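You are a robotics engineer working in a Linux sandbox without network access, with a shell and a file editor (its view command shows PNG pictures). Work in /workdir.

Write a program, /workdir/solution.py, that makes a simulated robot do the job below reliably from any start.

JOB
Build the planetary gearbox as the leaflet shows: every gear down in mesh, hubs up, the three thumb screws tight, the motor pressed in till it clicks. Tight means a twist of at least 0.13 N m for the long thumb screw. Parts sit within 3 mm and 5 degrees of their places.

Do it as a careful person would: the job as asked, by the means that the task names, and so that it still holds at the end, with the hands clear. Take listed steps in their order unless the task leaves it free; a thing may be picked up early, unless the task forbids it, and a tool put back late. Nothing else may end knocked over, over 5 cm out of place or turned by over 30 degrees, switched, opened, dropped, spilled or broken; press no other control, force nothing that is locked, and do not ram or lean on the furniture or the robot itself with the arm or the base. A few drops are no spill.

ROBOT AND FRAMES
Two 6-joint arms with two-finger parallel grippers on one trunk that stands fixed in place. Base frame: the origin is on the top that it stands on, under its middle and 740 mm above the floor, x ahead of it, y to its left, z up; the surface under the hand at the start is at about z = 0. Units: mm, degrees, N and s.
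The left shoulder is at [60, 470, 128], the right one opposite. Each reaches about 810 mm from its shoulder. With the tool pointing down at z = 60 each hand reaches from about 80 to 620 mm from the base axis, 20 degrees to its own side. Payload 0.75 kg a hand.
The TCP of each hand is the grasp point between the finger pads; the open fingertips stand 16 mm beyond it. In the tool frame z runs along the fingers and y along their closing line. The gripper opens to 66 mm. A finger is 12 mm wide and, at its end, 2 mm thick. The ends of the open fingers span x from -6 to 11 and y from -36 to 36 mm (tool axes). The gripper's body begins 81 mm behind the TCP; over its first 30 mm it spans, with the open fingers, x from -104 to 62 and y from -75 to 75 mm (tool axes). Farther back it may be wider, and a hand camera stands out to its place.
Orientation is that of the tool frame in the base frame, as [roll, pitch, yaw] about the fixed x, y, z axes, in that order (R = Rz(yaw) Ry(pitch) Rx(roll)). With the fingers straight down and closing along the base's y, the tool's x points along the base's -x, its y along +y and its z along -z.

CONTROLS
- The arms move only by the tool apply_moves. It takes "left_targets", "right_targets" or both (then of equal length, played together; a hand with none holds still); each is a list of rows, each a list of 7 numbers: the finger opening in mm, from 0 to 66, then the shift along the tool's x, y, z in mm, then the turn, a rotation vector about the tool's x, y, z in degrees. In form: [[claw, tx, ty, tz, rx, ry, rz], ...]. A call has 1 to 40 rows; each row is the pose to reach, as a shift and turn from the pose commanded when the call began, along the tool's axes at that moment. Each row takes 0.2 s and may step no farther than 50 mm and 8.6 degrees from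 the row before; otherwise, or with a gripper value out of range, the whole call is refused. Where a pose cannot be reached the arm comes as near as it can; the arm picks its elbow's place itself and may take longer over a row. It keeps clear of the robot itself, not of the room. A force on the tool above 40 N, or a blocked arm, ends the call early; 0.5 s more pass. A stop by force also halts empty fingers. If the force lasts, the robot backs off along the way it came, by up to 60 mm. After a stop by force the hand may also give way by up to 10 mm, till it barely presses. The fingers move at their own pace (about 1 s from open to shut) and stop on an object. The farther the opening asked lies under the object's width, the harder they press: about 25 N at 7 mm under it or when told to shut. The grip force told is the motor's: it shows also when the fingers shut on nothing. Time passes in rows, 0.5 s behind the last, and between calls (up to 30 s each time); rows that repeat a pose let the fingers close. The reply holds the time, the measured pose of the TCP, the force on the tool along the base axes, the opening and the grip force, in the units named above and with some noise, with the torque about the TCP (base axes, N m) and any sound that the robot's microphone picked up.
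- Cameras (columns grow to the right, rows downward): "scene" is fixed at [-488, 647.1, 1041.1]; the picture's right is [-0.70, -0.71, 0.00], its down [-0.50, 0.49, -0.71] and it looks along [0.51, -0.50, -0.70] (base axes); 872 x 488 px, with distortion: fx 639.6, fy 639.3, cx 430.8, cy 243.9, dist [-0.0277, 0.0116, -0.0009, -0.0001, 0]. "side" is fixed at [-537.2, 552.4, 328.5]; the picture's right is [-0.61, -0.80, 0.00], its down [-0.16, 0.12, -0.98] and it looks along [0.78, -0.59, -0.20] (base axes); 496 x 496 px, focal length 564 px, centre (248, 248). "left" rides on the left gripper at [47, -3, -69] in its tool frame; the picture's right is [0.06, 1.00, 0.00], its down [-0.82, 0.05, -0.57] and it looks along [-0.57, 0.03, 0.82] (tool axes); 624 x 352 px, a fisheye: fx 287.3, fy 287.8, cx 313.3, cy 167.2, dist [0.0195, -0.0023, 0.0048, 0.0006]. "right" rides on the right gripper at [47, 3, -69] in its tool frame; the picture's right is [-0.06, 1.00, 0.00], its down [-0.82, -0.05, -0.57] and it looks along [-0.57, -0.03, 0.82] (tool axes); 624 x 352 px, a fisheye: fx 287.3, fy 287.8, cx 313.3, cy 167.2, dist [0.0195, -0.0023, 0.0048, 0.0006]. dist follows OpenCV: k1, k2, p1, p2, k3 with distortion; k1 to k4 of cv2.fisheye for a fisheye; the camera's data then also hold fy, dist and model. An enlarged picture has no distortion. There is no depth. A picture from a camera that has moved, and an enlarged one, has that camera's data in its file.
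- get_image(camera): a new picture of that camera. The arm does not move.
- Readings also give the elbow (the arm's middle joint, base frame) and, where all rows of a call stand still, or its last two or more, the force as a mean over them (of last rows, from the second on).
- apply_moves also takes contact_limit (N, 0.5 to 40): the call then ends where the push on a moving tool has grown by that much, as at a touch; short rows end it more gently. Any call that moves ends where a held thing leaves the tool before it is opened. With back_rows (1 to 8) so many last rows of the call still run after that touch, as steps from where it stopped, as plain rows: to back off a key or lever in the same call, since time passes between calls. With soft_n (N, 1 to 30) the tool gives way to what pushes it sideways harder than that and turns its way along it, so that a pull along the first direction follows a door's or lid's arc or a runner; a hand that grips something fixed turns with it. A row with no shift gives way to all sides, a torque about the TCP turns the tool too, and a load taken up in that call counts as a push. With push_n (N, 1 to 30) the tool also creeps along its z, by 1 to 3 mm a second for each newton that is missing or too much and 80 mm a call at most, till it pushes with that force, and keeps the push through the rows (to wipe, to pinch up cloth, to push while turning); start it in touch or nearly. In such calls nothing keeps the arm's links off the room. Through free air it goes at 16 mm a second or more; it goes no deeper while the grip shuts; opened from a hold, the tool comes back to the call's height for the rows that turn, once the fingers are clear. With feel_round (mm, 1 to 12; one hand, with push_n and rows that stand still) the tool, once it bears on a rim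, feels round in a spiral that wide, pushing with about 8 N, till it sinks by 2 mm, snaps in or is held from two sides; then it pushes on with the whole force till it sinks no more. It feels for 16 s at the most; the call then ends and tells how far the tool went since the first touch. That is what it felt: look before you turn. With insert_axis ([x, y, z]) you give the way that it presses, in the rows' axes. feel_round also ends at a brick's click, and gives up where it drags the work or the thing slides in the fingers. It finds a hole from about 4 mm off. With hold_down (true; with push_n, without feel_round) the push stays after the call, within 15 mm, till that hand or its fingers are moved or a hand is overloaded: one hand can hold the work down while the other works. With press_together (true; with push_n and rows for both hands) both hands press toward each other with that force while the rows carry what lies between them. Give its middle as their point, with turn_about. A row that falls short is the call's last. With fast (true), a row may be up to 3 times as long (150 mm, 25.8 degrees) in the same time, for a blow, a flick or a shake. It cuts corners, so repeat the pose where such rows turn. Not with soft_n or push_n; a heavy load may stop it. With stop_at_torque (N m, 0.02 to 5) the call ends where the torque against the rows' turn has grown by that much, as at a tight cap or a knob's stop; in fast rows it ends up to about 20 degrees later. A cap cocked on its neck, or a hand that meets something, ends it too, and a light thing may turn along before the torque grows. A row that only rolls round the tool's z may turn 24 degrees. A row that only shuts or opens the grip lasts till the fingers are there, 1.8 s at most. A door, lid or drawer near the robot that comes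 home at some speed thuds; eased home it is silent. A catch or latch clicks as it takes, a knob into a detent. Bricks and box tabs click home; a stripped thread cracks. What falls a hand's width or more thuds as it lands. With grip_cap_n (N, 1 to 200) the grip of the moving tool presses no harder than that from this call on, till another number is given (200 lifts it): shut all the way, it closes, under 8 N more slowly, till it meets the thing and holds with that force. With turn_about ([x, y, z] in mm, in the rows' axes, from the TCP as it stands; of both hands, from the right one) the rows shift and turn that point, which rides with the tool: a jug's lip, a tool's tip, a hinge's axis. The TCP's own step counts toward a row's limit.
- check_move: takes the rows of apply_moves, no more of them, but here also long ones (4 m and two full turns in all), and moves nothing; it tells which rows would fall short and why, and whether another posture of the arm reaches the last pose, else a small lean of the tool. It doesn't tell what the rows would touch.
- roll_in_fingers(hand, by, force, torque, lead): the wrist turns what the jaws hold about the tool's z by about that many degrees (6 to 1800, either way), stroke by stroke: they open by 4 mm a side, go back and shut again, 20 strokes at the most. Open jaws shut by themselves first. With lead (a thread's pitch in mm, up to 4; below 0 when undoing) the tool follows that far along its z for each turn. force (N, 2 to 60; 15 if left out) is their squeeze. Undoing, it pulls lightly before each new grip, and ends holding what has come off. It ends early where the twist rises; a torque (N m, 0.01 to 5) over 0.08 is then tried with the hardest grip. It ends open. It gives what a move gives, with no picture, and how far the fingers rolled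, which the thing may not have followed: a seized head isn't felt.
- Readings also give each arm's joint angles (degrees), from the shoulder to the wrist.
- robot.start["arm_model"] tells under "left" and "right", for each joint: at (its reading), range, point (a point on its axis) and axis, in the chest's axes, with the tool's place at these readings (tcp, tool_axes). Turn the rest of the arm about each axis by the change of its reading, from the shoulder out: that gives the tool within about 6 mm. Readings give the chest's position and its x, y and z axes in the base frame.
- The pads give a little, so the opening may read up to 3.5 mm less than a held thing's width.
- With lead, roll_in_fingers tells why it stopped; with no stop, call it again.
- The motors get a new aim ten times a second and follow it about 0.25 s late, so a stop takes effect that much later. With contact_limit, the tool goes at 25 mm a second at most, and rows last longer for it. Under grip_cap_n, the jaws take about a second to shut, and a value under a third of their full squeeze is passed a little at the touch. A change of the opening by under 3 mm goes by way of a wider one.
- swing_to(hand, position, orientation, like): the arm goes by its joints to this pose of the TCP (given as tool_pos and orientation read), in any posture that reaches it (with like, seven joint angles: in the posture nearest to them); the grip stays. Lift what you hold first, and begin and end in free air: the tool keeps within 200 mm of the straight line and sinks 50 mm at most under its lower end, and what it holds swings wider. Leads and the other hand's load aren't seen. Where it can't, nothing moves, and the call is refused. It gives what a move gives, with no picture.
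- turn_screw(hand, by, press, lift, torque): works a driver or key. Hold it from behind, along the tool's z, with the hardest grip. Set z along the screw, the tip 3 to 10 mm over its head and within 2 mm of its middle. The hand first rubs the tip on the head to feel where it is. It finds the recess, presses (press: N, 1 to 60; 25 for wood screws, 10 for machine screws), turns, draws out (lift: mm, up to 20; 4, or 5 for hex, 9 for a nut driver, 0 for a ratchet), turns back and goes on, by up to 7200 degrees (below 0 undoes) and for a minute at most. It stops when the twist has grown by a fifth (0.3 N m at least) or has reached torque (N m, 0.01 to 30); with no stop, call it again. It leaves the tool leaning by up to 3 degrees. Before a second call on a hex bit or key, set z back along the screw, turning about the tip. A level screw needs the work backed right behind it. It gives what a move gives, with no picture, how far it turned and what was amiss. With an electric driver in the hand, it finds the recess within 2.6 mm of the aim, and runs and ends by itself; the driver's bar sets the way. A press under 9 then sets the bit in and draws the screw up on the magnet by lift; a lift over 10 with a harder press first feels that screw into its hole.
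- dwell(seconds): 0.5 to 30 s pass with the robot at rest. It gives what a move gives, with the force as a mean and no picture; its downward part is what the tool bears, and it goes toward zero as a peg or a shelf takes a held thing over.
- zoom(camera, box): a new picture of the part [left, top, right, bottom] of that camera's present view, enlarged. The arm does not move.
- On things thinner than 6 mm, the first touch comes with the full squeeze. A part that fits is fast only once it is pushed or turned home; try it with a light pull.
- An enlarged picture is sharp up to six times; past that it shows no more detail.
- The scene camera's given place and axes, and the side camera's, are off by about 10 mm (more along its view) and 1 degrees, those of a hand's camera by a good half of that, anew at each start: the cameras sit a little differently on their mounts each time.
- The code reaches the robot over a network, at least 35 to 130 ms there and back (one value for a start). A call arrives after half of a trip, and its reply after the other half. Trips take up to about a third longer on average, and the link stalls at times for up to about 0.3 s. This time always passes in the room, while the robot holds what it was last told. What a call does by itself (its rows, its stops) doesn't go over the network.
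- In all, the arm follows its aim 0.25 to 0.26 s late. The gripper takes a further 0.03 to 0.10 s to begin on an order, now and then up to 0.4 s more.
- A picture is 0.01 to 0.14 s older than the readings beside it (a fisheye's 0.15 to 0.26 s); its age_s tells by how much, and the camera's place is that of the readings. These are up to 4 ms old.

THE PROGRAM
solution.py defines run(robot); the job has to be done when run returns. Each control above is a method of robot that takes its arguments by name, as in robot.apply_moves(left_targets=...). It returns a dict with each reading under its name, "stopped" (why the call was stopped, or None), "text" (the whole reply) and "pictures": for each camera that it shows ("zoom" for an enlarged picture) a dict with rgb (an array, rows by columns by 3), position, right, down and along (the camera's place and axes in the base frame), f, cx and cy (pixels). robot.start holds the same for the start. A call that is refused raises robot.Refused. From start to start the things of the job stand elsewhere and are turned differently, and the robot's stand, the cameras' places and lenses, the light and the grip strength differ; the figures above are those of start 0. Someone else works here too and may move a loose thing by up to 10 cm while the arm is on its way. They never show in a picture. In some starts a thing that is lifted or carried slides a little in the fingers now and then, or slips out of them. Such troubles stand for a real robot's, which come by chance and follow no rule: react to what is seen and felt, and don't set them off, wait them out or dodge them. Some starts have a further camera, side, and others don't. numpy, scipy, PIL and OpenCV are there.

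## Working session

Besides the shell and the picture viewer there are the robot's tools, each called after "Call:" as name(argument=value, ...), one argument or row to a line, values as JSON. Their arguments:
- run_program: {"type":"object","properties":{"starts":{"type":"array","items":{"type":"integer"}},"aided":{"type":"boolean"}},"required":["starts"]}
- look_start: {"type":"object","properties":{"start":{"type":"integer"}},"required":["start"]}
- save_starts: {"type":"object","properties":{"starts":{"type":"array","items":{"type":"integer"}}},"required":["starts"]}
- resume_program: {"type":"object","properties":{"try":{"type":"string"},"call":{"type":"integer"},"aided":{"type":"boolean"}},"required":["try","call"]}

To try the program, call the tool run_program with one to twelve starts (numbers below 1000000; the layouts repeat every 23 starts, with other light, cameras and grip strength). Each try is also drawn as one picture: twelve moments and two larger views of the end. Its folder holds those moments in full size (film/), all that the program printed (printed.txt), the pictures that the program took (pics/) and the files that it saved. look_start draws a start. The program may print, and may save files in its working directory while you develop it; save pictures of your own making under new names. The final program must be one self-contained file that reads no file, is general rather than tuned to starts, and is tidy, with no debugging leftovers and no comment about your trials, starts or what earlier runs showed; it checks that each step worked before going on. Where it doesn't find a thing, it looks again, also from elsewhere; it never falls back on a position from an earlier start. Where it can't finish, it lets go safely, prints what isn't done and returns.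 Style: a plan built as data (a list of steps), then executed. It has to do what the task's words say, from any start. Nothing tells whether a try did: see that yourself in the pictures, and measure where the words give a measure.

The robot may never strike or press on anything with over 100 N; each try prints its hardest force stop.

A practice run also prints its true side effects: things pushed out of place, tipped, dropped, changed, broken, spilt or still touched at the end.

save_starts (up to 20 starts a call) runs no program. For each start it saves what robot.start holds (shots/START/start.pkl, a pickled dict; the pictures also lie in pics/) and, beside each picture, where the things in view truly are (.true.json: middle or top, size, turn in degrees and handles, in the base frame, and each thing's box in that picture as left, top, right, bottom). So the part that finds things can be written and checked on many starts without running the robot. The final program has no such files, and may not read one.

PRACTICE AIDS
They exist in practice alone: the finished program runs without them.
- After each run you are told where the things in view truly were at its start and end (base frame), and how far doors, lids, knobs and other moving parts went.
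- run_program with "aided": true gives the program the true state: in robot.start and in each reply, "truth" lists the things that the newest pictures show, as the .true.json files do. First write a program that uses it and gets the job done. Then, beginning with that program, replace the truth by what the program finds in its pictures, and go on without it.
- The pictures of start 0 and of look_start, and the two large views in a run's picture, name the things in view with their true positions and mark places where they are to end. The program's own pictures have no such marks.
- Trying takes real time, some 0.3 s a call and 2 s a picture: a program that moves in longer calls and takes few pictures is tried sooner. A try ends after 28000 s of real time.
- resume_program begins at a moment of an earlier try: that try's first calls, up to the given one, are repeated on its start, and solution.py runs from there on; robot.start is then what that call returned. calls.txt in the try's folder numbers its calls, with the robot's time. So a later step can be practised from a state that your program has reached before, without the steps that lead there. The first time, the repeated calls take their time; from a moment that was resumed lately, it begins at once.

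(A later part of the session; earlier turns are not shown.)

```bash
cd /workdir; cat src/30_view.py
```

```text
# ---------------------------------------------------------------- fitting models to a picture

@dataclass
class Fit:
    """A part's pose in the camera's frame, with what the picture tells about a small motion of the part."""
    T: np.ndarray
    information: np.ndarray
    score: float
    count: int

    def beats(self, least):
        return self.count >= 30 and self.score > least


class View:
    """One undistorted picture, with its edge and colour maps. With a cell, edge points count once in so many pixels."""

    def __init__(self, picture, cell=0.0):
        self.f, self.centre, self.cell = picture["f"], np.array([picture["cx"], picture["cy"]]), cell
        self.rgb = picture["rgb"].astype(np.float32)
        self.size = np.array(self.rgb.shape[1::-1])
        self.tensor = self._edge_tensor(self.rgb)
        self._coarse, self._colours = {}, {}

    @staticmethod
    def _edge_tensor(rgb, blur=0.9):
        """Gradients of brightness and colour, scaled so that a faint but clear edge has a strength near one."""
        smooth = cv2.GaussianBlur(rgb, (0, 0), blur)
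        level = cv2.GaussianBlur(rgb.mean(2), (0, 0), 8) + 25
        mix = np.float32([[0.33, 0.34, 0.33], [0.5, -0.5, 0], [0.25, 0.25, -0.5]])
        channels = smooth @ mix.T
        gx, gy = (cv2.Scharr(channels, -1, *d, scale=1 / 32) / level[..., None] for d in ((1, 0), (0, 1)))
        tensor = np.dstack([(gx * gx).sum(2), (gx * gy).sum(2), (gy * gy).sum(2)])
        grain = math.sqrt(np.median(tensor[::3, ::3, 0] + tensor[::3, ::3, 2]))
        return tensor / max(2.5 * grain, 0.012) ** 2

    @staticmethod
    def _across(tensor, nx, ny):
        """The strength of an edge across the direction (nx, ny), and the share of the gradient in it."""
        along = tensor[..., 0] * nx * nx + 2 * tensor[..., 1] * nx * ny + tensor[..., 2] * ny * ny
        along = np.maximum(along, 0)
        return np.sqrt(along), along / (tensor[..., 0] + tensor[..., 2] + 1e-9)

    def coarse(self, step):
        """For eight directions, how much of an edge lies near each pixel of the picture shrunk by the step."""
        if step not in self._coarse:
            small = cv2.resize(self.rgb, None, fx=1 / step, fy=1 / step, interpolation=cv2.INTER_AREA)
            tensor, maps = self._edge_tensor(small, 0.5), []
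            for a in np.arange(8) * math.pi / 8:
                strength, share = self._across(tensor, math.cos(a), math.sin(a))
                maps.append(cv2.GaussianBlur(strength / (strength + 2.5) * share ** 4, (0, 0), 0.8))
            self._coarse[step] = np.array(maps, np.float32)
        return self._coarse[step]

    def colour(self, name):
        """Where the picture shows that colour, from 0 to 1."""
        if name not in self._colours:
            hue, saturation, value = cv2.split(cv2.cvtColor(cv2.GaussianBlur(self.rgb, (0, 0), 1) / 255, cv2.COLOR_RGB2HSV))
            self._colours[name] = COLOURS[name](hue, saturation, value).astype(np.float32)
        return self._colours[name]

    def project(self, points):
        return points[..., :2] / np.maximum(points[..., 2:], 1.0) * self.f + self.centre

    def inside(self, pixels, border=3):
        return ((pixels > border) & (pixels < self.size - 1 - border)).all(-1)

    def ray(self, pixel):
        return np.r_[(np.asarray(pixel) - self.centre) / self.f, 1.0]

    def unhidden(self, shape, T, points, others, margin=0.5):
        """Which of the shape's points neither it nor the other things (shape, pose) hide."""
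        clear = ~shape.hides(points, inv(T)[:3, 3], -0.12)
        for other, place, *grown in others:
            back = inv(place)
            clear[clear] = ~other.hides(carry(back @ T, points[clear]), back[:3, 3], grown[0] if grown else margin)
        return clear

    def normals(self, T, points, tangents):
        """Pixels and unit normals of edge points, and how long a unit of their tangents appears."""
        inner = carry(T, points)
        pixels = self.project(inner)
        along = (self.project(inner + 0.1 * tangents @ T[:3, :3].T) - pixels) * inner[:, 2:] / (0.1 * self.f)
        length = norm(along, axis=1) + 1e-9
        return pixels, np.c_[-along[:, 1], along[:, 0]] / length[:, None], length

    def samples(self, shape, T, others, border=3):
        """The edge points of the shape that show in the picture: their indices, the points and the tangents."""
        points, tangents = shape.edges(inv(T)[:3, 3])
        pixels, _, length = self.normals(T, points, tangents)
        keep = np.flatnonzero(self.inside(pixels, border) & (length > 0.2) & (carry(T, points)[:, 2] > 20))
        keep = keep[self.unhidden(shape, T, points[keep], others)]
        if self.cell:
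            keep = keep[np.unique(np.rint(pixels[keep] / self.cell) @ (1, 1e4), return_index=True)[1]]
        return keep, points[keep], tangents[keep]

    def candidates(self, pixels, normals, reach):
        """The edges along each normal: their offsets in pixels and their weights."""
        steps = np.arange(-reach - 1, reach + 1.1, 0.7)
        spots = pixels[:, None] + steps[:, None] * normals[:, None]
        side = np.c_[normals[:, 1], -normals[:, 0]][:, None]
        tensor = sum(cv2.remap(self.tensor, (spots + k * side).astype(np.float32), None, cv2.INTER_LINEAR)
                     for k in (-1.2, 0, 1.2)) / 3
        strength, share = self._across(tensor, normals[:, :1], normals[:, 1:])
        before, here, after = strength[:, :-2], strength[:, 1:-1], strength[:, 2:]
        weight = ((here > before) & (here >= after)) * here ** 2 / (here ** 2 + 1.5) * share[:, 1:-1] ** 4
        weight *= 0.75 + 0.25 * here / (here + 6)
        offset = steps[1:-1] + 0.35 * (before - after) / np.minimum(before - 2 * here + after, -1e-9)
        best = np.argsort(-weight, axis=1)[:, :max(3, int(reach) // 2 + 1)]
        return np.take_along_axis(offset, best, 1).clip(-99, 99), np.take_along_axis(weight, best, 1)

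    def slopes(self, T, points, normals):
        """How far each point moves along its normal (pixels) for a small motion of the part in its own frame."""
        inner = carry(T, points)
        depth = inner[:, 2:]
        push = np.c_[normals, -(normals * inner[:, :2]).sum(1, keepdims=True) / depth] * self.f / depth @ T[:3, :3]
        return np.c_[push, np.cross(points, push)]

    def fit(self, shape, T, covariance, others=(), start=None, reaches=(9, 4, 3)):
        """Draws the model onto the edges. T and the covariance (of a motion in the part's frame) are the prior."""
        prior, stiffness = T, inv(covariance)
        T = T if start is None else start
        information, score, points = np.zeros((6, 6)), 0.0, ()
        for reach in reaches:
            _, points, tangents = self.samples(shape, T, others)
            if len(points) < 12:
                return Fit(T, np.zeros((6, 6)), 0.0, len(points))
            pixels, normals, _ = self.normals(T, points, tangents)
            offset, weight = self.candidates(pixels, normals, reach)
            J = self.slopes(T, points, normals)
            base = untwist(inv(prior) @ T)
            worth = min(1.0, 150 / len(points))
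            moves = self._starts(J, covariance, reach) if reach > 4 else np.zeros((1, 6))
            for width in np.geomspace(max(reach / 4, 1.0), 0.8, 7):
                miss = offset - (moves @ J.T)[..., None]
                near = weight * np.exp(-0.5 * (miss / width) ** 2)
                total = near.sum(2)
                trust = worth / (total + 0.15) / (1.2 * width) ** 2
                H = np.einsum("kn,ni,nj->kij", trust * total, J, J, optimize=True)
                pull = (trust * (near * miss).sum(2)) @ J - (base + moves) @ stiffness
                moves = moves + np.linalg.solve(H + stiffness, pull[..., None])[..., 0]
            scores = (weight * np.exp(-0.5 * (offset - (moves @ J.T)[..., None]) ** 2)).max(2).mean(1)
            cost = 0.5 * ((base + moves) @ stiffness * (base + moves)).sum(1)
            best = np.argmax(scores - 0.004 * cost)
            T, information, score = T @ twist(moves[best]), H[best], scores[best]
        return Fit(T, information, float(score), len(points))

    @staticmethod
    def _starts(J, covariance, reach, count=20):
        """First guesses, spread over the motions that the prior allows and that stay within the reach."""
        allowed = inv(inv(covariance) + J.T @ J / len(J) / (0.3 * reach) ** 2)
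        draws = np.random.default_rng(0).standard_normal((count, 6)) @ np.linalg.cholesky((allowed + allowed.T) / 2).T
        return np.vstack([np.zeros(6), draws, -draws])

    def slide(self, shape, guesses, reach, others=(), step=2, keep=3):
        """Slides each guessed pose over the picture by up to the reach (pixels); gives the best matches."""
        r = max(1, int(reach / step))
        maps = np.pad(self.coarse(step), ((0, 0), (2 * r + 2, 2 * r + 2), (2 * r + 2, 2 * r + 2)))
        found = []
        for T in guesses:
            _, points, tangents = self.samples(shape, T, others, border=-reach)
            if len(points) < 12:
                continue
            thin = max(1, len(points) // 220)
            pixels, normals, _ = self.normals(T, points[::thin], tangents[::thin])
            bins = np.rint(np.arctan2(normals[:, 1], normals[:, 0]) * 8 / math.pi).astype(int) % 8
            cells = np.rint((pixels + 0.5) / step - 0.5).astype(int) + r + 2
            cells = cells.clip(0, np.array(maps.shape[:0:-1]) - 2 * r - 1)
            total = sum(maps[b, y:y + 2 * r + 1, x:x + 2 * r + 1] for b, (x, y) in zip(bins, cells)) / len(bins)
            middle = carry(T, points.mean(0))
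            for _ in range(2):
                y, x = np.unravel_index(total.argmax(), total.shape)
                shift = np.r_[(np.array([x, y]) - r) * step * middle[2] / self.f, 0]
                found.append((float(total[y, x]), pose(p=shift) @ T))
                total[max(0, y - 3):y + 4, max(0, x - 3):x + 4] = 0
        return [T for _, T in sorted(found, key=lambda item: -item[0])[:keep]]

    def locate(self, shape, T, covariance, others=()):
        """Fits the model where the prior allows it to be, after a coarse search if that is a wide region."""
        middle = shape.points.mean(0)
        size = norm(shape.points - middle, axis=1).mean()
        seen = carry(T, middle)
        if seen[2] < 30:
            return Fit(T, np.zeros((6, 6)), 0.0, 0)
        pixels = size * self.f / seen[2]
        move = adjoint(pose(T[:3, :3]) @ pose(p=-middle))[:3]
        shifts, ray = move @ covariance @ move.T, seen / norm(seen)
        across = np.eye(3) - np.outer(ray, ray)
        reach = 3 * math.sqrt(np.linalg.eigvalsh(across @ shifts @ across)[-1]) * self.f / seen[2]
        depth = min(0.2, 2.5 * math.sqrt(ray @ shifts @ ray) / norm(seen))
        spin = min(2.5 * math.sqrt(covariance[5, 5]), math.radians(shape.period) / 2)
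        if max(reach, pixels * depth, pixels * spin) < 10:
            return self.fit(shape, T, covariance, others)
        step = int(np.clip(round(pixels / 45), 1, 4))
        grain = 3.0 * step / pixels
        spins = np.linspace(-spin, spin, 2 * round(spin / min(grain, math.radians(shape.period or 360) / 5)) + 1)
        scales = np.linspace(-depth, depth, 2 * round(depth / grain) + 1)
        guesses = [pose(p=seen * (scale - scales.mean())) @ T @ pose(turn([0, 0, a - spins.mean()]))
                   for a in spins for scale in scales]
        starts = self.slide(shape, guesses, min(max(reach, 3 * step), 220), others, step, keep=5)
        fits = [self.fit(shape, T, covariance, others, G, reaches=(12, 7, 4, 3)) for G in starts]
        return max(fits, key=lambda fit: fit.score, default=Fit(T, np.zeros((6, 6)), 0.0, 0))

    def painted_share(self, shape, T, others):
        """The share of the shape's visible spots that show its colour."""
        if not shape.colour:
            return 1.0
        pixels = self.project(carry(T, shape.paint))
        x, y = pixels[self.inside(pixels) & self.unhidden(shape, T, shape.paint, others)].round().astype(int).T
        return float(self.colour(shape.colour)[y, x].mean()) if len(x) > 2 else 0.5

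    def search(self, shape, guesses, size, others):
        """Fits the model of a thing of that size which may have any of the guessed poses, or lie about its size beside them.
        What is hidden of it counts against it."""
        starts = None
        for pixels, keep in ((45, 6), (130, 1)):
            scale = min(1.0, pixels * guesses[0][2, 3] / (size * self.f))
            cx, cy = (self.centre + 0.5) * scale - 0.5
            view = View({"rgb": cv2.resize(self.rgb, None, fx=scale, fy=scale, interpolation=cv2.INTER_AREA),
                         "f": self.f * scale, "cx": cx, "cy": cy}, pixels / 30)
            starts = starts or view.slide(shape, guesses, pixels, keep=30) or guesses[:1]
            fits = [view.fit(shape, T, spread(size / 8, 7, 7), others, reaches=(12, 7, 4, 3)) for T in starts]
            for fit in fits:
                shown = fit.count / max(1, fit.count, len(view.samples(shape, fit.T, (), -999)[0]))
                fit.score *= shown * min(1.0, 0.3 + view.painted_share(shape, fit.T, ()))
            fits = sorted(fits, key=lambda fit: -fit.score)[:keep]
            starts = [fit.T for fit in fits]
        return fits[0]


class Plan(View):
    """A picture laid flat at some height, one pixel a millimetre, without the things that are known, each given by its points."""

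    SIDE, PAD = 520, 62

    def __init__(self, view, camera, level, known):
        free = np.ones(view.rgb.shape[:2], np.float32)
        for points in known:
            corners = cv2.convexHull(view.project(carry(inv(camera), points)).clip(-9999, 9999).astype(np.int32))
            cv2.fillConvexPoly(free, corners, 0)
            cv2.polylines(free, [corners], True, 0, 5)
        self.corner = camera[:2, 3] + camera[:2, 2] * (level - camera[2, 3]) / camera[2, 2] - self.SIDE / 2
        lens = np.array([[view.f, 0, view.centre[0]], [0, view.f, view.centre[1]], [0, 0, 1]])
        H = lens @ inv(camera)[:3] @ np.array([[1, 0, self.corner[0]], [0, 1, self.corner[1]], [0, 0, level], [0, 0, 1]])
        size = (self.SIDE, self.SIDE)
        self.shown = cv2.warpPerspective(free, H, size, flags=cv2.WARP_INVERSE_MAP)
        rgb = cv2.warpPerspective(cv2.GaussianBlur(view.rgb, (0, 0), 0.7), H, size,
                                  flags=cv2.INTER_LINEAR | cv2.WARP_INVERSE_MAP, borderMode=cv2.BORDER_REFLECT)
        super().__init__({"rgb": rgb, "f": 1, "cx": 0, "cy": 0})

    def peaks(self, scores, most, apart):
        """The best scores with their pixels."""
        for _ in range(most):
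            y, x = np.unravel_index(scores.argmax(), scores.shape)
            yield float(scores[y, x]), x, y
            cv2.circle(scores, (int(x), int(y)), int(apart), 0, -1)

    def spot(self, outline, most):
        """Where that outline may lie: a list of (score, x, y, yaw)."""
        side, pad = self.SIDE, self.PAD
        widen = np.ones((3, 3) if norm(outline.points, axis=1).max() > 20 else (1, 1))
        maps = np.pad([cv2.dilate(m, widen) * self.shown for m in self.coarse(1)], ((0, 0), (pad, pad), (pad, pad)))

        def mean_at(layers, points):
            return sum(m[y:y + side, x:x + side] for m, (x, y) in zip(layers, np.rint(points[:, :2]).astype(int) + pad)) / len(points)

        yaws, scores = np.arange(0, max(outline.period, 1), 6), []
        for yaw in yaws:
            tangents = carry(flat(yaw=yaw), outline.tangents)
            bins = np.rint(np.arctan2(tangents[:, 0], -tangents[:, 1]) * 8 / math.pi).astype(int) % 8
            scores.append(mean_at((maps[b] for b in bins), carry(flat(yaw=yaw), outline.points)))
        best = np.max(scores, axis=0)
        if outline.colour:
            best *= mean_at(itertools.repeat(np.pad(self.colour(outline.colour) * self.shown, pad)), outline.paint)
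        return [(score, *(self.corner + (x, y)), float(yaws[np.argmax([s[y, x] for s in scores])]))
                for score, x, y in self.peaks(best, most, 16)]

    def heaps(self, colour, size, most):
        """Where something of that size and colour may lie: a list of (score, x, y). Without a colour, edges that cross count."""
        if colour:
            scores = np.subtract(*(cv2.GaussianBlur(self.colour(colour) * self.shown, (0, 0), k * size) for k in (0.7, 1.7)))
        else:
            maps = np.array([cv2.GaussianBlur(m * self.shown, (0, 0), 0.5 * size) for m in self.coarse(1)])
            scores = np.sort(maps, axis=0)[:5].sum(0)
        return [(score, *(self.corner + (x, y))) for score, x, y in self.peaks(scores, most, 1.5 * size)]
```

```bash
cd /workdir; cat src/70_build.py src/80_plan.py
```

```text
# ---------------------------------------------------------------- picking up and putting in

@dataclass
class Seat:
    """Where a part belongs, in the frame of the part that it sits on."""
    kind: Kind
    on: Kind
    at: tuple
    gates: tuple        # how high over its seat the part is when it meets each thing that guides it
    yaw: float = 0.0
    mesh: int = 0       # how far a gear must be turned for each degree that its carrier stands turned
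    slack: float = 1.5  # how high over its seat it may be let go


AIMS = ((0, 0, 0), (0, 0, 0), (0.7, 0, 5), (-0.35, 0.6, -5), (-0.35, -0.6, 10), (0, 0, -10))
TIGHT = 0.13        # N m
RUN_DOWN = -4.1     # a thumb screw's height over its seat once its collar bears on the lid
HOME = 1.3          # the most that the motor seems to stand over its seat once it has clicked


class Builder(Cell):
    """Moves parts from the table into the gearbox."""

    # seats

    def last(self, kind):
        return next(p for p in reversed(self.built) if p.kind is kind)

    def part_in(self, seat):
        spot = carry(self.last(seat.on).place(), seat.at)
        return min((p for p in self.built if p.kind is seat.kind), key=lambda p: norm(p.place()[:3, 3] - spot))

    def poses_in(self, seat):
        """The poses that the part may have in its seat, in the frame of the part under it."""
        carrier = yaw_of(self.belief.between(self.stand, self.last(seat.on))[0])
        yaw = seat.yaw + wrap(seat.mesh * carrier, 30)
        return [flat(*seat.at, yaw + a) for a in np.arange(0, 359, seat.kind.shape.period or 15)]

    def offset(self, part, seat):
        """How the part stands off its seat: the shift, and the tilt."""
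        T = self.belief.between(self.last(seat.on), part)[0]
        return T[:3, 3] - seat.at, tilt_of(T)

    def gap(self, part, seat):
        return self.offset(part, seat)[0][2]

    # picking up

    def grips(self, arm, part):
        """The grips that have room where the part lies, the least awkward first: (hold, lean, the tool in the part's frame)."""
        kind, place, options = part.kind, part.place(), []
        for hold, lean in itertools.product(kind.holds, {*range(-180, 180, 10), *kind.leans}):
            for grip in hold.grips(lean):
                take = place @ grip
                if lean_of(take) < 62 and abs(take[2, 1]) < 0.45:
                    cost = (lean - kind.leans[0]) ** 2 if lean in kind.leans else 100 ** 2 + (lean - max(kind.leans)) ** 2
                    cost += 2 * max(0, lean_of(take) - 25) ** 2 + 4000 * kind.holds.index(hold)
                    cost += 2000 * sum(norm(turn_vector(R.T @ take[:3, :3])) < 0.5 for R in part.tried)
                    options.append((50 * cost + arm.strain(raised(take, 60)) + (200 * take[2, 1]) ** 2, hold, lean, grip))
        floor = min(BOARD, kind.shape.span(place)[0])
        for _, hold, lean, grip in sorted(options, key=lambda option: option[0]):
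            take = place @ grip
            if (finger_shape(round(hold.width + 3)).room_to(kind.shape, inv(grip)) > 0.3
                    and self.room(take, hold.width + 3, floor, part) > 0.5
                    and all(self.room(raised(take, up), hold.wide, floor) > 1 for up in (0, 12, 30))):
                yield hold, lean, grip

    def choose_grip(self, arm, part, seat):
        """A hold, the tool's pose in the part's frame, and the way that the hand faces over the seat. That is None where
        the part lies so that it must be set upright first."""
        kind, base, spare = part.kind, self.last(seat.on).place(), None
        for hold, lean, grip in itertools.islice(self.grips(arm, part), 60):
            take, usual = part.place() @ grip, (hold, lean) == (kind.holds[0], kind.leans[0])
            puts = [base @ T @ grip for T in self.poses_in(seat)] if hold is kind.holds[0] and lean in kind.leans else []
            if (puts or not spare) and arm.reaches([raised(take, 60), take], hold.wide):
                spare = spare or (hold, grip, None)
                for put in sorted(puts, key=arm.strain)[:3]:
                    if ((usual or self.room(put, hold.width + 6, BOARD) > 1) and arm.strain(raised(put, 40)) < 100 ** 2
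                            and arm.reaches([raised(put, seat.gates[0] + 15), put], hold.wide)):
                        return hold, grip, facing_of(put)
        if not spare:
            raise Trouble(f"the {kind.name} is out of reach")
        return spare

    def resight(self, arm, part):
        """Sees a loose part anew. One that is gone from its place is forgotten."""
        if not self.seek(arm, part, (spread((1, 1, 0.3), 0.3, 1.5), spread((7, 7, 1), 0.5, 20))):
            self.loose.remove(part)
            raise Trouble(f"the {part.kind.name} is no longer where it was")

    @staticmethod
    def overlap(part, T):
        """How far the part stands up past the fingertips at that pose of the tool."""
        return part.kind.shape.span(part.place())[1] - carry(T, TIP)[2]

    def pick(self, part, seat):
        kind, arm = part.kind, self.arm_at(part.middle()[1])
        self.last_seen[kind] = part.middle()
        arm.hold, grip, arm.facing = self.choose_grip(arm, part, seat)
        over = self.overlap(part, part.place() @ grip)
        arm.opening = arm.hold.wide
        part.tried.append((part.place() @ grip)[:3, :3])
        self.travel(arm, raised(part.place() @ grip, over + 22), rest=4)
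        self.resight(arm, part)
        arm.settle(raised(part.place() @ grip, over + 2), 1.2, rest=4)
        self.resight(arm, part)
        goal = raised(part.place() @ grip, 0.4)
        arm.settle(goal, 0.8, height=0.6, tries=6)
        if norm(arm.miss(goal)) < 2.5:
            arm.grip(arm.hold.width - 12, grip_cap_n=200)
        if not (arm.holds() and abs(arm.width + 1 - arm.hold.width) < 3.5):
            arm.grip(arm.hold.wide)
            arm.rise_to(goal[2, 3] + over + 10)
            raise Trouble(f"the fingers did not get round the {kind.name}")
        self.loose.remove(part)
        self.holders += part.holder()
        arm.held, arm.clicked = part, False
        part.hang_on(arm.tool)
        part.loosen(spread((0.7, 0.7, 0.3), 1, 2), about=carry(inv(part.local), TIP))
        arm.move(raised(arm.place(), kind.draw + 12), rest=4, step=8)
        self.inspect(arm)
        return arm

    def inspect(self, arm):
        """Sees how the part sits in the fingers."""
        part, doubts = arm.held, (spread(0.3, 0.7, 0.5), spread(2.5, 5, 6), spread(4, 10, 10))
        if not (arm.holds() and self.seek(arm, part, doubts, 1.1, carry(inv(part.local), TIP))):
            raise Trouble(f"the {part.kind.name} is not to be seen in the fingers")

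    # putting in

    def goal_in(self, arm, seat, aim=(0, 0, 0)):
        """The tool's pose at which the held part sits in its seat, or is shifted and turned a little from there."""
        base, aside = self.last(seat.on).place(), flat(*aim[:2], 0, aim[2] if seat.mesh else 0)
        return min((base @ T @ aside @ inv(arm.held.local) for T in self.poses_in(seat)),
                   key=lambda T: abs(wrap(facing_of(T) - arm.facing)))

    def lower(self, arm, seat):
        """Lowers the held part past one guide after the other; tells whether it got past them."""
        free = arm.push
        for depth in [gate - 7 for gate in seat.gates if gate > 12] + [-2.5]:
            for _ in range(4):
                arm.sink(self.gap(arm.held, seat) - depth)
                if self.gap(arm.held, seat) < depth + (3 if depth > 0 else 1.5) or arm.push > free + 3.5:
                    break
            if depth > 0 and self.gap(arm.held, seat) > depth + 4:
                return False
        return True

    def insert(self, arm, seat):
        part = arm.held
        for aim in AIMS:
            self.travel(arm, raised(self.goal_in(arm, seat), seat.gates[0] + 9), rest=4)
            self.inspect(arm)
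            self.look_at_work(arm)
            arm.settle(raised(self.goal_in(arm, seat, aim), seat.gates[0] + 3), 0.45, part.local[:3, 3])
            if self.lower(arm, seat):
                self.inspect(arm)
                self.look_at_work(arm)
                if self.gap(part, seat) < seat.slack:
                    return
        raise Trouble(f"the {seat.kind.name} does not go in")

    def let_go(self, arm, opening, parent=None):
        part, arm.held = arm.held, None
        part.hang_on(parent)
        part.loosen(spread(0.7, 1, 3 if part.kind.shape.period < 100 else 1.5))
        arm.grip(opening)
        arm.move(raised(arm.place(), self.overlap(part, arm.place()) + 14), rest=4, step=6)
        return part

    def sits(self, arm, part, seat):
        """Looks whether the part sits in its seat. If not, it counts as loose again, or as not yet found."""
        self.built.append(part)
        margin = 1.1 if part.kind.radius > 28 else 1.25
        seen = self.look(arm, part, margin)
        if not seen:
            self.travel(arm, tips_at(*carry(part.place(), (0, 0, part.kind.height + 18)), facing_of(arm.place())), rest=4)
            seen = self.seek(arm, part, (spread(0.1, 0.1, 0.1), spread(2.5, 4, 10), spread(5, 8, 30)), margin)
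        shift, tilt = self.offset(part, seat)
        if seen and shift[2] < seat.slack and norm(shift[:2]) < 2.5 and tilt < 4:
            return True
        self.built.remove(part)
        self.forget(part)
        if seen:
            part.hang_on(None)
            self.loose.append(part)
        return False

    def fit_part(self, seat):
        arm = self.pick(self.find(seat.kind), seat)
        if arm.facing is None:
            raise Trouble(f"the {seat.kind.name} has not been got upright")
        self.insert(arm, seat)
        part = self.let_go(arm, arm.hold.width + 6, self.last(seat.on))
        seated = self.sits(arm, part, seat)
        self.look_at_work(arm)
        if not seated:
            raise Trouble(f"the {seat.kind.name} does not sit in its place")

    # the thumb screws

    def over_screw(self, arm, screw, depth, facing=None):
        """The tool's pose with its axis on the screw's and the fingertips that far down its head."""
        facing = facing_of(arm.place()) if facing is None else facing
        return tips_at(*carry(screw.place(), (0, 0, SCREW.height - depth)), facing) @ pose(p=(TIP[0] - 0.3, 0, 0))

    def see_screw(self, arm, screw):
        if not self.seek(arm, screw, (spread((0.4, 0.4, 0.7), 0.2, 20), spread(2.5, 0.5, 20))):
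            raise Trouble("the thumb screw is not to be seen")

    def straddle(self, arm, screw):
        """Brings the open fingers round the screw's head, as deep as the lid's frame allows."""
        self.see_screw(arm, screw)
        room = self.belief.between(self.last(LID), screw)[0][2, 3] + SCREW.height - LID.height
        x, y, z = carry(inv(arm.place()) @ screw.place(), (0, 0, SCREW.height))
        if not (-1.2 < x < 2.2 and abs(y) < 1.4 and 4 < TIP[2] - z < room + 1.5):
            arm.settle(self.over_screw(arm, screw, min(7.0, room)), 0.6, height=0.8, tries=8)
            arm.relax()

    def tighten(self, seat):
        """Runs the screw down with a light grip, then turns it with the hardest grip till the twist is reached."""
        screw = self.part_in(seat)
        arm = self.arm_at(screw.place()[1, 3])
        wide = arm.opening = SCREW.holds[0].width + 5.5
        self.travel(arm, self.over_screw(arm, screw, -15, -30 * arm.sign), rest=4)
        self.look_at_work(arm)
        try:
            for _ in range(10):
                arm.roll_to(-160, wide)
                self.straddle(arm, screw)
                left = self.gap(screw, seat) - RUN_DOWN
                if left < 0:
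                    break
                if arm.roll_to(160, 0, 1.5, 23 if left > 0.9 else 12, grip_cap_n=16, stop_at_torque=0.07) and left < 1.3:
                    break
            for _ in range(4):
                arm.roll_to(min(0.0, arm.roll()), wide)
                self.straddle(arm, screw)
                reached = arm.roll_to(arm.roll() + 110, 0, step=5, grip_cap_n=200, stop_at_torque=TIGHT + 0.02)
                arm.roll_to(arm.roll() + 40, 0, step=4)
                self.see_screw(arm, screw)
                if reached and self.gap(screw, seat) < RUN_DOWN + 0.4:
                    return
            raise Trouble("the thumb screw does not get tight")
        finally:
            arm.grip(wide)
            arm.rise_to(arm.place()[2, 3] + 25)
            arm.roll_to(0, wide)

    # the motor

    def press_home(self, seat):
        """Unless the motor has clicked home already, presses on it with the fingertips till it does."""
        motor, arm = self.part_in(seat), self.active

        def above(height):
            return tips_at(*carry(motor.place(), (0, 0, MOTOR.height + height)), arm.facing)

        for force in (15, 25, 30):
            if arm.clicked and self.gap(motor, seat) < HOME:
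                return
            arm.opening = 20.0
            self.travel(arm, above(20), rest=4)
            arm.settle(above(2), 1.0)
            arm.press(force)
            self.travel(arm, above(20), rest=4)
            self.look_at_work(arm)
            motor.loosen(spread((0.5, 0.5, 3), 1.5, 1))
            self.look(arm, motor)
        if self.gap(motor, seat) > HOME:
            raise Trouble("the motor does not click home")

    # troubles

    def set_downs(self, arm):
        """The tool's poses at which the held part touches down, the best first: into its holder, or as near to upright as
        it stays. With each come the poses that the hand needs there, now and to take the part again."""
        kind, grip = arm.held.kind, inv(arm.held.local)
        homes = [(other, T) for other, T in self.homes if T[1, 3] * arm.sign > 0]
        options = [(0, [T @ flat(yaw=a) @ grip]) for other, T in homes if other is kind and kind.holder for a in range(0, 360, 30)]
        spots = [np.r_[(A[:2, 3] + B[:2, 3]) / 2, BOARD] for (_, A), (_, B) in itertools.combinations_with_replacement(homes, 2)]
        taken = np.vstack([carry(T, shape.points[::9]) for shape, T in self.things(spots[0], 999)] + [np.zeros(3)])
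        roomy = sorted(spots, key=lambda spot: -norm(taken[:, :2] - spot[:2], axis=1).min())
        for spot, facing, lean in itertools.product(roomy[:6], range(-150, 151, 30), range(-60, 61, 4)):
            R = pose((tips_at(0, 0, 0, facing, lean) @ arm.held.local)[:3, :3])
            poses = [resting(kind.shape, R, kind.middle, spot) @ grip]
            if kind.lies:
                poses.append(tips_at(*spot[:2], 30, math.degrees(math.atan2(-R[1, 2], -R[0, 2])), -40))
            options.append((20 + abs(tilt_of(R) - kind.lies), poses))
        options.sort(key=lambda option: option[0] + max(arm.strain(raised(T, 60)) for T in option[1]) / 2000)
        return [poses for _, poses in options]

    def set_down(self, arm):
        """Sets the held part down on its board and forgets it, as it may tip over or right itself."""
        part, kind, wide = arm.held, arm.held.kind, arm.hold.wide
        for goal, *later in self.set_downs(arm):
            place = goal @ part.local
            others = [(shape, T) for shape, T in self.things(place[:3, 3], 200) if norm(T[:3, 3] - place[:3, 3]) > 4]
            if (all(self.room(T, wide, BOARD) > 0.5 for T in (goal, *later))
                    and all(kind.shape.room_to(shape, inv(place) @ T) > 4 for shape, T in others)
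                    and all(arm.reaches([raised(T, 60), T], wide) for T in (goal, *later))):
                break
        else:
            raise Trouble(f"there is no room to set the {kind.name} down")
        self.travel(arm, raised(goal, kind.draw + 12), rest=4)
        arm.settle(raised(goal, kind.draw + 4), 0.8, part.local[:3, 3])
        free = arm.push
        for _ in range(4):
            arm.sink(arm.miss(goal)[2] + 1)
            if arm.push > free + 3.5 or arm.miss(goal)[2] < 0.5:
                break
        self.forget(self.let_go(arm, wide))

    def forget(self, part):
        """The part has fallen somewhere near to where it was last known."""
        self.last_seen[part.kind], self.upset = part.middle(), True

    def recover(self, seat):
        """Empties the hands after a trouble. Tells whether the part has slipped out of them into its seat."""
        for arm in self.arms.values():
            if arm.held and arm.holds():
                self.set_down(arm)
            elif arm.held:
                part = self.let_go(arm, arm.hold.width + 6, self.last(seat.on))
                self.forget(part)
                if norm(self.offset(part, seat)[0][:2]) < 25:
                    part.local = min(self.poses_in(seat), key=lambda T: abs(wrap(yaw_of(T) - yaw_of(part.local))))
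                    return self.sits(arm, part, seat)
        return False

    def carry_out(self, act, seat, tries=10):
        trouble = None
        for _ in range(tries):
            try:
                if trouble and self.recover(seat):
                    return None
                if isinstance(trouble, Lost):
                    self.find_work()
                return act(self, seat)
            except Trouble as latest:
                trouble = latest
        raise trouble

    def withdraw(self):
        """Leaves the hands empty and clear of the work."""
        for arm in 3 * [self.active] if self.active else ():
            with contextlib.suppress(Trouble):
                if arm.held and arm.holds():
                    self.set_down(arm)
                return self.park(arm)

# ---------------------------------------------------------------- the plan

SCREW_SEATS = [Seat(SCREW, LID, (*leg, -51), (85.6, 54, 29), slack=3) for leg in LEGS]
MOTOR_SEAT = Seat(MOTOR, LID, (0, 0, 34.6), (14, 10.4), slack=9)

PLAN = [
    ("finding the stand and the parts", Builder.survey, None),
    ("the bearing into the stand", Builder.fit_part, Seat(BEARING, STAND, (0, 0, 36.7), (3.4,), slack=2.2)),
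    ("the blue carrier into the bearing", Builder.fit_part, Seat(BLUE, STAND, (0, 0, 18.6), (26.3,), 60)),
    ("the lower ring gear onto the stand", Builder.fit_part, Seat(RING, STAND, (0, 0, 32.2), (3.2,))),
    *[(f"planet gear {n} onto the blue carrier", Builder.fit_part, Seat(PLANET, BLUE, (*pin, 32.8), (15.2,), 15, -3))
      for n, pin in enumerate(PINS, 1)],
    ("the green carrier between the planets", Builder.fit_part, Seat(GREEN, BLUE, (0, 0, 32.8), (8.8,), 0, 3)),
    ("the upper ring gear onto the lower", Builder.fit_part, Seat(RING, STAND, (0, 0, 57.1), (3.2,))),
    *[(f"planet gear {n} onto the green carrier", Builder.fit_part, Seat(PLANET, GREEN, (*pin, 24.8), (15.2,), 15, -3))
      for n, pin in enumerate(PINS, 4)],
    ("the sun gear between the planets", Builder.fit_part, Seat(SUN, GREEN, (0, 0, 24.8), (8.8,), 0, 3)),
    ("the lid onto the ring gears", Builder.fit_part, Seat(LID, STAND, (0, 0, 81.9), (4,))),
    *[(f"thumb screw {n} through the lid", Builder.fit_part, seat) for n, seat in enumerate(SCREW_SEATS, 1)],
    *[(f"thumb screw {n} tight", Builder.tighten, seat) for n, seat in enumerate(SCREW_SEATS, 1)],
    ("the motor into the lid", Builder.fit_part, MOTOR_SEAT),
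    ("the motor pressed home", Builder.press_home, MOTOR_SEAT),
]


def run(robot):
    builder, steps = Builder(robot), list(PLAN)
    try:
        while steps:
            builder.carry_out(*steps[0][1:])
            del steps[0]
        print("The gearbox is built.")
    except (Trouble, ArithmeticError, ValueError, cv2.error) as trouble:
        print(f"Stopped: {trouble}.")
        print("Not done:", "; ".join(title for title, _, _ in steps))
    builder.withdraw()
```

```bash
cd /workdir; cat src/50_arm.py src/40_belief.py
```

```text
# ---------------------------------------------------------------- an arm with its gripper and camera

class Trouble(Exception):
    """A step did not work."""


class Lost(Trouble):
    """The gearbox is not where it was."""


def read_pose(reply, side):
    return pose(Rotation.from_euler("xyz", reply[side + "_orientation"], degrees=True).as_matrix(), reply[side + "_tool_pos"])


def camera_pose(picture):
    axes = np.transpose([picture[key] for key in ("right", "down", "along")])
    return pose(Rotation.from_matrix(axes).as_matrix(), picture["position"])


def between(A, B, step=25.0, degrees=5.5):
    """The poses on the straight way from A to B, without A."""
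    spin = turn_vector(B[:3, :3] @ A[:3, :3].T)
    n = max(1, math.ceil(max(norm(B[:3, 3] - A[:3, 3]) / step, math.degrees(norm(spin)) / degrees)))
    return [pose(turn(spin * k) @ A[:3, :3], A[:3, 3] + k * (B[:3, 3] - A[:3, 3])) for k in np.arange(1, n + 1) / n]


def raised(T, height):
    return pose(p=(0, 0, height)) @ T


def facing_of(T):
    return yaw_of(T @ DOWN)


def lean_of(T):
    return tilt_of(T @ DOWN)


class Arm:
    PLAY = adjoint(pose(p=WRIST)) @ spread(0.25, 0.13, 0.25) @ adjoint(pose(p=WRIST)).T
    LINK = 303.0
    ELBOW_ROOM = {"left": 220.0, "right": 130.0}    # a wall stands behind the right arm

    def __init__(self, robot, side, belief):
        self.robot, self.side, self.sign = robot, side, 1 if side == "left" else -1
        self.lens, self.chain = robot.start["pictures"][side], Chain(belief, robot.start, side)
        self.tool = Node(belief, self.chain, np.eye(4), self.PLAY)
        self.fingers = Node(belief, self.tool, np.eye(4), spread(0.1, 0.1, 0.1))
        self.command = self.reading = read_pose(robot.start, side)
        self.mount = inv(self.reading) @ camera_pose(self.lens)
        self.camera = Node(belief, self.tool, self.mount, spread(5, 0.6, 0.6))
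        self.opening, self.held, self.hold, self.facing, self.pinned, self.clicked = 66.0, None, None, 0.0, False, False
        self.bias, self.heading, self.pressing = np.zeros(6), np.zeros(6), 0.0
        self.read(robot.start)

    def ask(self, control, **arguments):
        try:
            return getattr(self.robot, control)(**arguments)
        except self.robot.Refused as refusal:
            raise Trouble(f"the robot refused {control}: {refusal}") from None

    def read(self, reply):
        self.reply, self.width = reply, reply[self.side + "_width"]
        self.clicked |= any(sound in str(reply.get("heard")) for sound in ("snap", "click"))
        self.push = reply.get(self.side + "_mean force", reply[self.side + "_contact_force"])[2]
        self.track(read_pose(reply, self.side), np.radians(reply[self.side + "_joint angles"])[Chain.USED])

    def track(self, reading, joints):
        moved = untwist(inv(self.reading) @ reading)
        self.reading, self.chain.q = reading, self.chain.inverse(reading, joints)
        self.tool.fade(math.exp(-0.02 - norm(moved[:3]) / 80 - norm(moved[3:]) / 0.3), self.PLAY)

    def place(self):
        return self.tool.place()

    def joints_for(self, goal, near=None):
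        return self.chain.readings_for(goal @ inv(self.tool.local), self.chain.q if near is None else near)

    def lead(self, q):
        """How far the motors' aim must lie ahead of the joints, against weight and friction."""
        load = max(0.35, self.chain.levers(q)[1])
        weight, friction = np.array([0, -1.15 * load, -0.38, 0, 0, 0]), np.array([0.1, 0.85 * load, 0.23, 0.2, 0.15, 0.08])
        return np.radians(weight + friction * self.heading) + self.bias

    def rows(self, commands, opening=None):
        steps = [untwist(inv(self.command) @ C) for C in commands]
        return {self.side + "_targets": [[opening or self.opening, *v[:3].tolist(), *np.degrees(v[3:]).tolist()] for v in steps]}

    def send(self, commands, exact=True, **options):
        """Gives the motors these aims, in as few calls as can be."""
        commands = [C for A, B in zip([self.command, *commands], commands) for C in between(A, B, 48, 8.3)]
        while commands:
            batch = list(itertools.takewhile(lambda C: norm(untwist(inv(self.command) @ C)[3:]) < 2, commands[:40]))
            del commands[:len(batch)]
            self.read(self.ask("apply_moves", **self.rows(batch), **options))
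            self.command = batch[-1]
            fault = self.reply["stopped"] or self.fell_short()
            if fault:
                self.halted()
                if exact or self.reply["stopped"]:
                    raise Trouble(f"the {self.side} arm did not get through: {fault}")
                return

    def fell_short(self):
        return next((why for key, why in self.reply.items() if "out of reach" in key), None)

    def halted(self):
        """After a stop the arm holds itself where it is, and rows count from there."""
        self.command, self.heading, self.pressing, self.pinned = self.reading, np.zeros(6), 0.0, False
        self.bias = self.bias - self.lead(self.chain.q)

    def rise_to(self, height):
        for _ in range(4):
            if self.place()[2, 3] < height - 4:
                self.send([raised(self.command, height - self.place()[2, 3])], exact=False)

    def follow(self, goals, rest=0):
        """Takes the tool through these true poses."""
        if min(map(self.elbow_room, goals)) < min(0.0, self.elbow_room(self.place())):
            raise Trouble(f"the {self.side} elbow would come too near the wall")
        q, commands = self.chain.q, []
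        for goal in goals:
            q, before = self.joints_for(goal, q), q
            self.heading = np.where(np.abs(q - before) > math.radians(0.02), np.sign(q - before), self.heading)
            commands.append(self.chain.forward(q + self.lead(q))[0])
        self.send(commands + commands[-1:] * rest)

    def move(self, goal, rest=0, step=25.0):
        self.follow(between(self.place(), goal, step), rest)

    def swing(self, goal):
        """Goes there by the joints, which also tells anew what the motors aim at."""
        self.heading, self.bias = np.zeros(6), np.zeros(6)
        q = np.clip(self.joints_for(goal), *(self.chain.limits + (0.08, -0.08)).T)
        aim = self.chain.forward(q + self.lead(q))[0]
        angles = Rotation.from_matrix(aim[:3, :3]).as_euler("xyz", degrees=True)
        self.read(self.ask("swing_to", hand=self.side, position=aim[:3, 3].tolist(), orientation=angles.tolist(),
                           like=np.degrees(np.insert(q, 2, 0)).tolist()))
        self.command, self.pinned = aim, True
        if self.reply["stopped"]:
            self.halted()
            raise Trouble(f"the {self.side} arm did not get through: {self.reply['stopped']}")

    def miss(self, goal, point=TIP):
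        """How far that point of the tool is from where the goal puts it."""
        return carry(self.place(), point) - carry(goal, point)

    def arrive(self, goal, point, rest):
        """Brings that point of the tool straight down onto its goal. A slight swivel about it keeps all joints
        sliding, so that their friction is the same each time and the miss can be learnt."""
        spot = carry(goal, point)
        outward = (spot - self.chain.points[0]) * (1, 1, 0)
        start = pose(turn(outward / norm(outward) * math.radians(1.3)), spot + (0, 0, 12)) @ pose(p=-spot) @ goal
        self.follow([*between(self.place(), start), start, *between(start, goal, 4.5)], rest)
        miss = self.joints_for(goal) - self.chain.q
        self.bias = np.clip(self.bias + np.interp(norm(self.miss(goal)), (1.5, 4), (0.35, 0.9)) * miss, -0.04, 0.04)

    def settle(self, goal, tolerance, point=TIP, height=1.5, tries=12, rest=2):
        """Arrives again and again till the miss is small, asking a little less each time."""
        for attempt in range(tries):
            self.arrive(goal, point, rest)
            miss = self.miss(goal, point) / (1 + 0.12 * attempt)
            if norm(miss[:2]) < tolerance and abs(miss[2]) < height:
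                return

    def sink(self, depth, step=3.0, rest=3):
        """Goes on straight down from where the tool is, with the motors' aim as far ahead as it is now."""
        q, start = self.chain.q, self.place()
        ahead = self.chain.inverse(self.command, q) - q
        commands = [self.chain.forward(self.joints_for(goal) + ahead)[0] for goal in between(start, raised(start, -depth), step)]
        self.send(commands + commands[-1:] * rest)

    def relax(self):
        """Takes the friction's share out of the motors' aim, so that the hand does not creep on."""
        self.heading = np.zeros(6)
        self.send([self.chain.forward(self.chain.q + self.lead(self.chain.q))[0]])

    def grip(self, opening, rest=1, **options):
        self.opening = float(np.clip(opening, 0, 66))
        self.send([self.command] * (1 + rest), exact=False, **options)

    def holds(self):
        return self.width > self.opening + 2.5

    def roll(self):
        """How far the last joint has turned the hand clockwise from its middle."""
        return -self.sign * math.degrees(self.chain.q[5])

    def roll_to(self, degrees, opening, press=0.0, step=23.0, **options):
        """Sets the fingers and turns the last joint to that angle, pressing down meanwhile. Tells if a torque ended it."""
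        by = min(degrees, 160) - self.roll()
        count, shift = max(1, math.ceil(abs(by) / step)), press - self.pressing
        rows = [[opening, 0, 0, 0, 0, 0, 0]] * 2 + [[opening, 0, 0, shift, 0, 0, by * k / count] for k in range(count + 1)]
        self.read(self.ask("apply_moves", **{self.side + "_targets": rows}, **options))
        self.command, self.opening, self.pressing = self.command @ flat(z=shift, yaw=by), opening, press
        stopped = self.reply["stopped"] or self.fell_short()
        if stopped:
            self.halted()
            if "torque" not in stopped:
                raise Trouble(f"the {self.side} hand did not get round: {stopped}")
        return bool(stopped)

    def press(self, force):
        """Pushes along the fingers with that force for a moment."""
        self.read(self.ask("apply_moves", **self.rows([self.command] * 16), push_n=force))
        self.halted()

    def bearings(self, T):
        """The direction of the arm at that pose of the tool, and how far the hand is turned from it (degrees)."""
        x, y, _ = carry(T, WRIST) - self.chain.points[1]
        direction = math.degrees(math.atan2(y, x))
        return direction, wrap(facing_of(T) - direction)

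    def halfway(self, A, B):
        """The pose between two others, on the way round that keeps the last joint off its ends."""
        half = flat(yaw=(sum(self.bearings(B)) - sum(self.bearings(A))) / 2)[:3, :3]
        first, second = half @ A[:3, :3], half.T @ B[:3, :3]
        return pose(turn(turn_vector(second @ first.T) / 2) @ first, (A[:3, 3] + B[:3, 3]) / 2)

    def strain(self, T):
        """How awkward a pose is: by the turn of the hand, the stretch of the arm and the room behind the elbow."""
        wrist, roll = carry(T, WRIST) - self.chain.points[1], self.bearings(T)[1]
        excess = np.array([2.5 * (norm(wrist) - 530), 3 * (150 - norm(wrist[:2])), 6 * (abs(roll) - 150),
                           6 * (25 - self.elbow_room(T))])
        return wrap(facing_of(T) + 10 * self.sign) ** 2 + (excess.clip(0) ** 2).sum()

    def elbow_room(self, T):
        """How much farther the elbow may swing outward at that pose of the tool."""
        wrist = carry(T, WRIST) - self.chain.points[1]
        rise = math.atan2(wrist[2], norm(wrist[:2])) + math.acos(min(1.0, norm(wrist) / (2 * self.LINK)))
        return self.ELBOW_ROOM[self.side] - self.sign * self.LINK * math.cos(rise) * wrist[1] / norm(wrist[:2])

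    def reaches(self, goals, opening):
        """Whether the arm can go through these poses, and a little past the last, without meeting its limits or the robot."""
        inward = min((axis[:2] - goals[-1][:2, 3] for axis in (np.zeros(3), self.chain.points[0])), key=norm)
        q, commands = self.joints_for(self.halfway(self.place(), goals[0])), []
        for goal in [*goals, flat(*6 * inward / norm(inward), -8) @ goals[-1]]:
            q = self.joints_for(goal, q)
            leeway = np.ptp(self.chain.limits, axis=1) / 2 - np.abs(q - self.chain.limits.mean(1))
            if leeway.min() < 0.1 or q[4] < 0.35 or self.elbow_room(goal) < 3:
                return False
            commands.append(self.chain.forward(q)[0])
        return not any("fall short" in key for key in self.ask("check_move", **self.rows(commands, opening)))

    def picture(self, points, margin=1.1):
        """An enlarged picture that holds these points of the base frame."""
        seen = carry(inv(self.camera.place()), points)
        seen = seen[:, :2] / np.maximum(seen[:, 2:], 10)
        (u, v), half = (seen.max(0) + seen.min(0)) / 2, np.clip(margin * np.ptp(seen, axis=0).max() / 2, 0.19, 0.8)
        u, v = np.clip(u, half - 1.3, 1.3 - half), np.clip(v, -0.55, 0.55)
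        lens = np.array([[self.lens["f"], 0, self.lens["cx"]], [0, self.lens["fy"], self.lens["cy"]], [0, 0, 1]])
        left, middle, right = cv2.fisheye.distortPoints(np.array([[[u - half, v], [u, v], [u + half, v]]]), lens,
                                                        np.array(self.lens["dist"], float))[0]
        rows, columns = self.lens["rgb"].shape[:2]
        y = float(np.clip((left[1] + 2 * middle[1] + right[1]) / 4, 11, rows - 11))
        box = [max(0.0, float(left[0])), y - 10, min(float(columns), float(right[0])), y + 10]
        picture = self.ask("zoom", camera=self.side, box=box)["pictures"]["zoom"]
        self.track(camera_pose(picture) @ inv(self.mount), self.chain.q)
        return View(picture)

# ---------------------------------------------------------------- what is believed of the world

class Belief:
    """A Kalman filter over a tree of frames: the arms with their errors, the cameras and the parts."""

    def __init__(self):
        self.nodes, self.P = [], np.zeros((0, 0))

    def enter(self, node, covariance):
        node.slots = slice(len(self.P), len(self.P) + len(covariance))
        self.nodes.append(node)
        self.P = block_diag(self.P, covariance)

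    def between(self, frame, node):
        """The node's pose in the frame (None: the base), and how its small motions follow from the state's."""
        if frame is None:
            return node.place(), node.slopes()
        T = inv(frame.place()) @ node.place()
        return T, node.slopes() - adjoint(inv(T)) @ frame.slopes()

    def doubt(self, frame, node):
        A = self.between(frame, node)[1]
        return A @ self.P @ A.T

    def learn(self, frame, node, fit, noise):
        """Takes in a fit that was made with this belief, widened by the noise, as its prior."""
        moved = np.zeros(len(self.P))
        for _ in range(3):
            T, A = self.between(frame, node)
            total = self.P @ A.T @ np.linalg.solve(A @ self.P @ A.T + noise, untwist(inv(T) @ fit.T) + A @ moved)
            for other in self.nodes:
                other.shift((total - moved)[other.slots])
            moved = total
        link = self.P @ A.T
        self.P = self.P - link @ np.linalg.solve(np.eye(6) + fit.information @ (A @ link + noise), fit.information) @ link.T
        self.P = (self.P + self.P.T) / 2

    def assume(self, frame, node, T, covariance):
        """Takes in that the node lies at that pose in the frame."""
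        now, prior, information = self.between(frame, node)[0], self.doubt(frame, node), inv(covariance)
        best = now @ twist(prior @ np.linalg.solve(prior + covariance, untwist(inv(now) @ T)))
        self.learn(frame, node, Fit(best, information, 1.0, 0), 1e-12 * np.eye(6))


class Node:
    """A frame that is fixed to its parent, with an uncertain pose."""

    def __init__(self, belief, parent, local, covariance):
        self.belief, self.parent, self.local = belief, parent, local
        belief.enter(self, covariance)

    def place(self):
        return self.parent.place() @ self.local if self.parent else self.local

    def slopes(self):
        A = adjoint(inv(self.local)) @ self.parent.slopes() if self.parent else np.zeros((6, len(self.belief.P)))
        A[:, self.slots] += np.eye(6)
        return A

    def shift(self, change):
        self.local = self.local @ twist(change)

    def loosen(self, covariance, about=(0, 0, 0)):
        """It may have moved."""
        A = adjoint(pose(p=about))
        self.belief.P[self.slots, self.slots] += A @ covariance @ A.T

    def fade(self, keep, covariance):
        """Forgets all but that share of what was learnt about its departure from the parent."""
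        self.local = twist(keep * untwist(self.local))
        self.belief.P[self.slots] *= keep
        self.belief.P[:, self.slots] *= keep
        self.loosen((1 - keep ** 2) * covariance)

    def hang_on(self, parent):
        """From now on it moves with that frame."""
        change = np.eye(len(self.belief.P))
        self.local, change[self.slots] = self.belief.between(parent, self)
        self.parent, self.belief.P = parent, change @ self.belief.P @ change.T


class Part(Node):
    def __init__(self, belief, kind, parent, local, covariance):
        super().__init__(belief, parent, local, covariance)
        self.kind, self.tried = kind, []

    def middle(self):
        return carry(self.place(), self.kind.middle)

    def holder(self):
        """The shape and pose of what it stands in, as a list, if it is of a kind that needs one."""
        stands = self.kind.holder and tilt_of(self.place()) < 10
        return [(holder_shape(*self.kind.holder), self.place())] if stands else []


class Chain:
    """An arm's six joints: its model, its readings, and how far the joints truly stand off these."""

    USED = [0, 1, 3, 4, 5, 6]

    def __init__(self, belief, start, side):
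        model, chest = start["arm_model"][side], np.array(start["chest position"])
        axes = np.array(model["axis"])[self.USED]
        self.axes, self.points = axes / norm(axes, axis=1, keepdims=True), np.array(model["point"])[self.USED] + chest
        self.zero, self.limits = np.radians(model["at"])[self.USED], np.radians(model["range"])[self.USED]
        self.home = pose(Rotation.from_matrix(np.transpose(model["tool_axes"])).as_matrix(), model["tcp"] + chest)
        self.q, self.errors = self.zero, np.zeros(8)
        self.belief, self.parent = belief, Node(belief, None, np.eye(4), spread(0.5, 0.15, 0.01))
        belief.enter(self, np.diag(np.radians([1.5, 0.5, 0.5, 3, 2.5, 3, 0.4, 0.6]) ** 2))

    def forward(self, q):
        """The tool's pose, and its motion in the base frame for a turn of each joint."""
        T, axes, points = np.eye(4), [], []
        for axis, point, angle in zip(self.axes, self.points, q - self.zero):
            axes.append(T[:3, :3] @ axis)
            points.append(carry(T, point))
            R = turn(axis * angle)
            T = T @ pose(R, point - R @ point)
        T = T @ self.home
        return T, np.vstack([np.cross(axes, T[:3, 3] - points).T, np.transpose(axes)])

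    def inverse(self, goal, q):
        for _ in range(40):
            T, J = self.forward(q)
            change = np.linalg.lstsq(J, np.r_[goal[:3, 3] - T[:3, 3], turn_vector(goal[:3, :3] @ T[:3, :3].T)], rcond=None)[0]
            q = q + change / max(1.0, np.abs(change).max() / 0.3)
            if np.abs(change).max() < 1e-5:
                break
        return q

    def levers(self, q):
        """How far the hand's weight acts from each joint, in half metres."""
        return -self.forward(q)[1][2] / 500

    def offsets(self, q):
        """The matrix that turns the errors (a fixed offset a joint, and the sag of two) into angles."""
        return np.c_[np.eye(6), np.diag(self.levers(q))[:, 1:3]]

    def place(self):
        return self.parent.place() @ self.forward(self.q + self.offsets(self.q) @ self.errors)[0]

    def slopes(self):
        T, J = self.forward(self.q + self.offsets(self.q) @ self.errors)
        A = adjoint(inv(T)) @ self.parent.slopes()
        A[:, self.slots] += adjoint(pose(T[:3, :3].T)) @ J @ self.offsets(self.q)
        return A

    def shift(self, change):
        self.errors = self.errors + change

    def readings_for(self, goal, near):
        """The joint readings at which the tool truly has that pose."""
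        q = self.inverse(inv(self.parent.place()) @ goal, near)
        return q - self.offsets(q) @ self.errors
```

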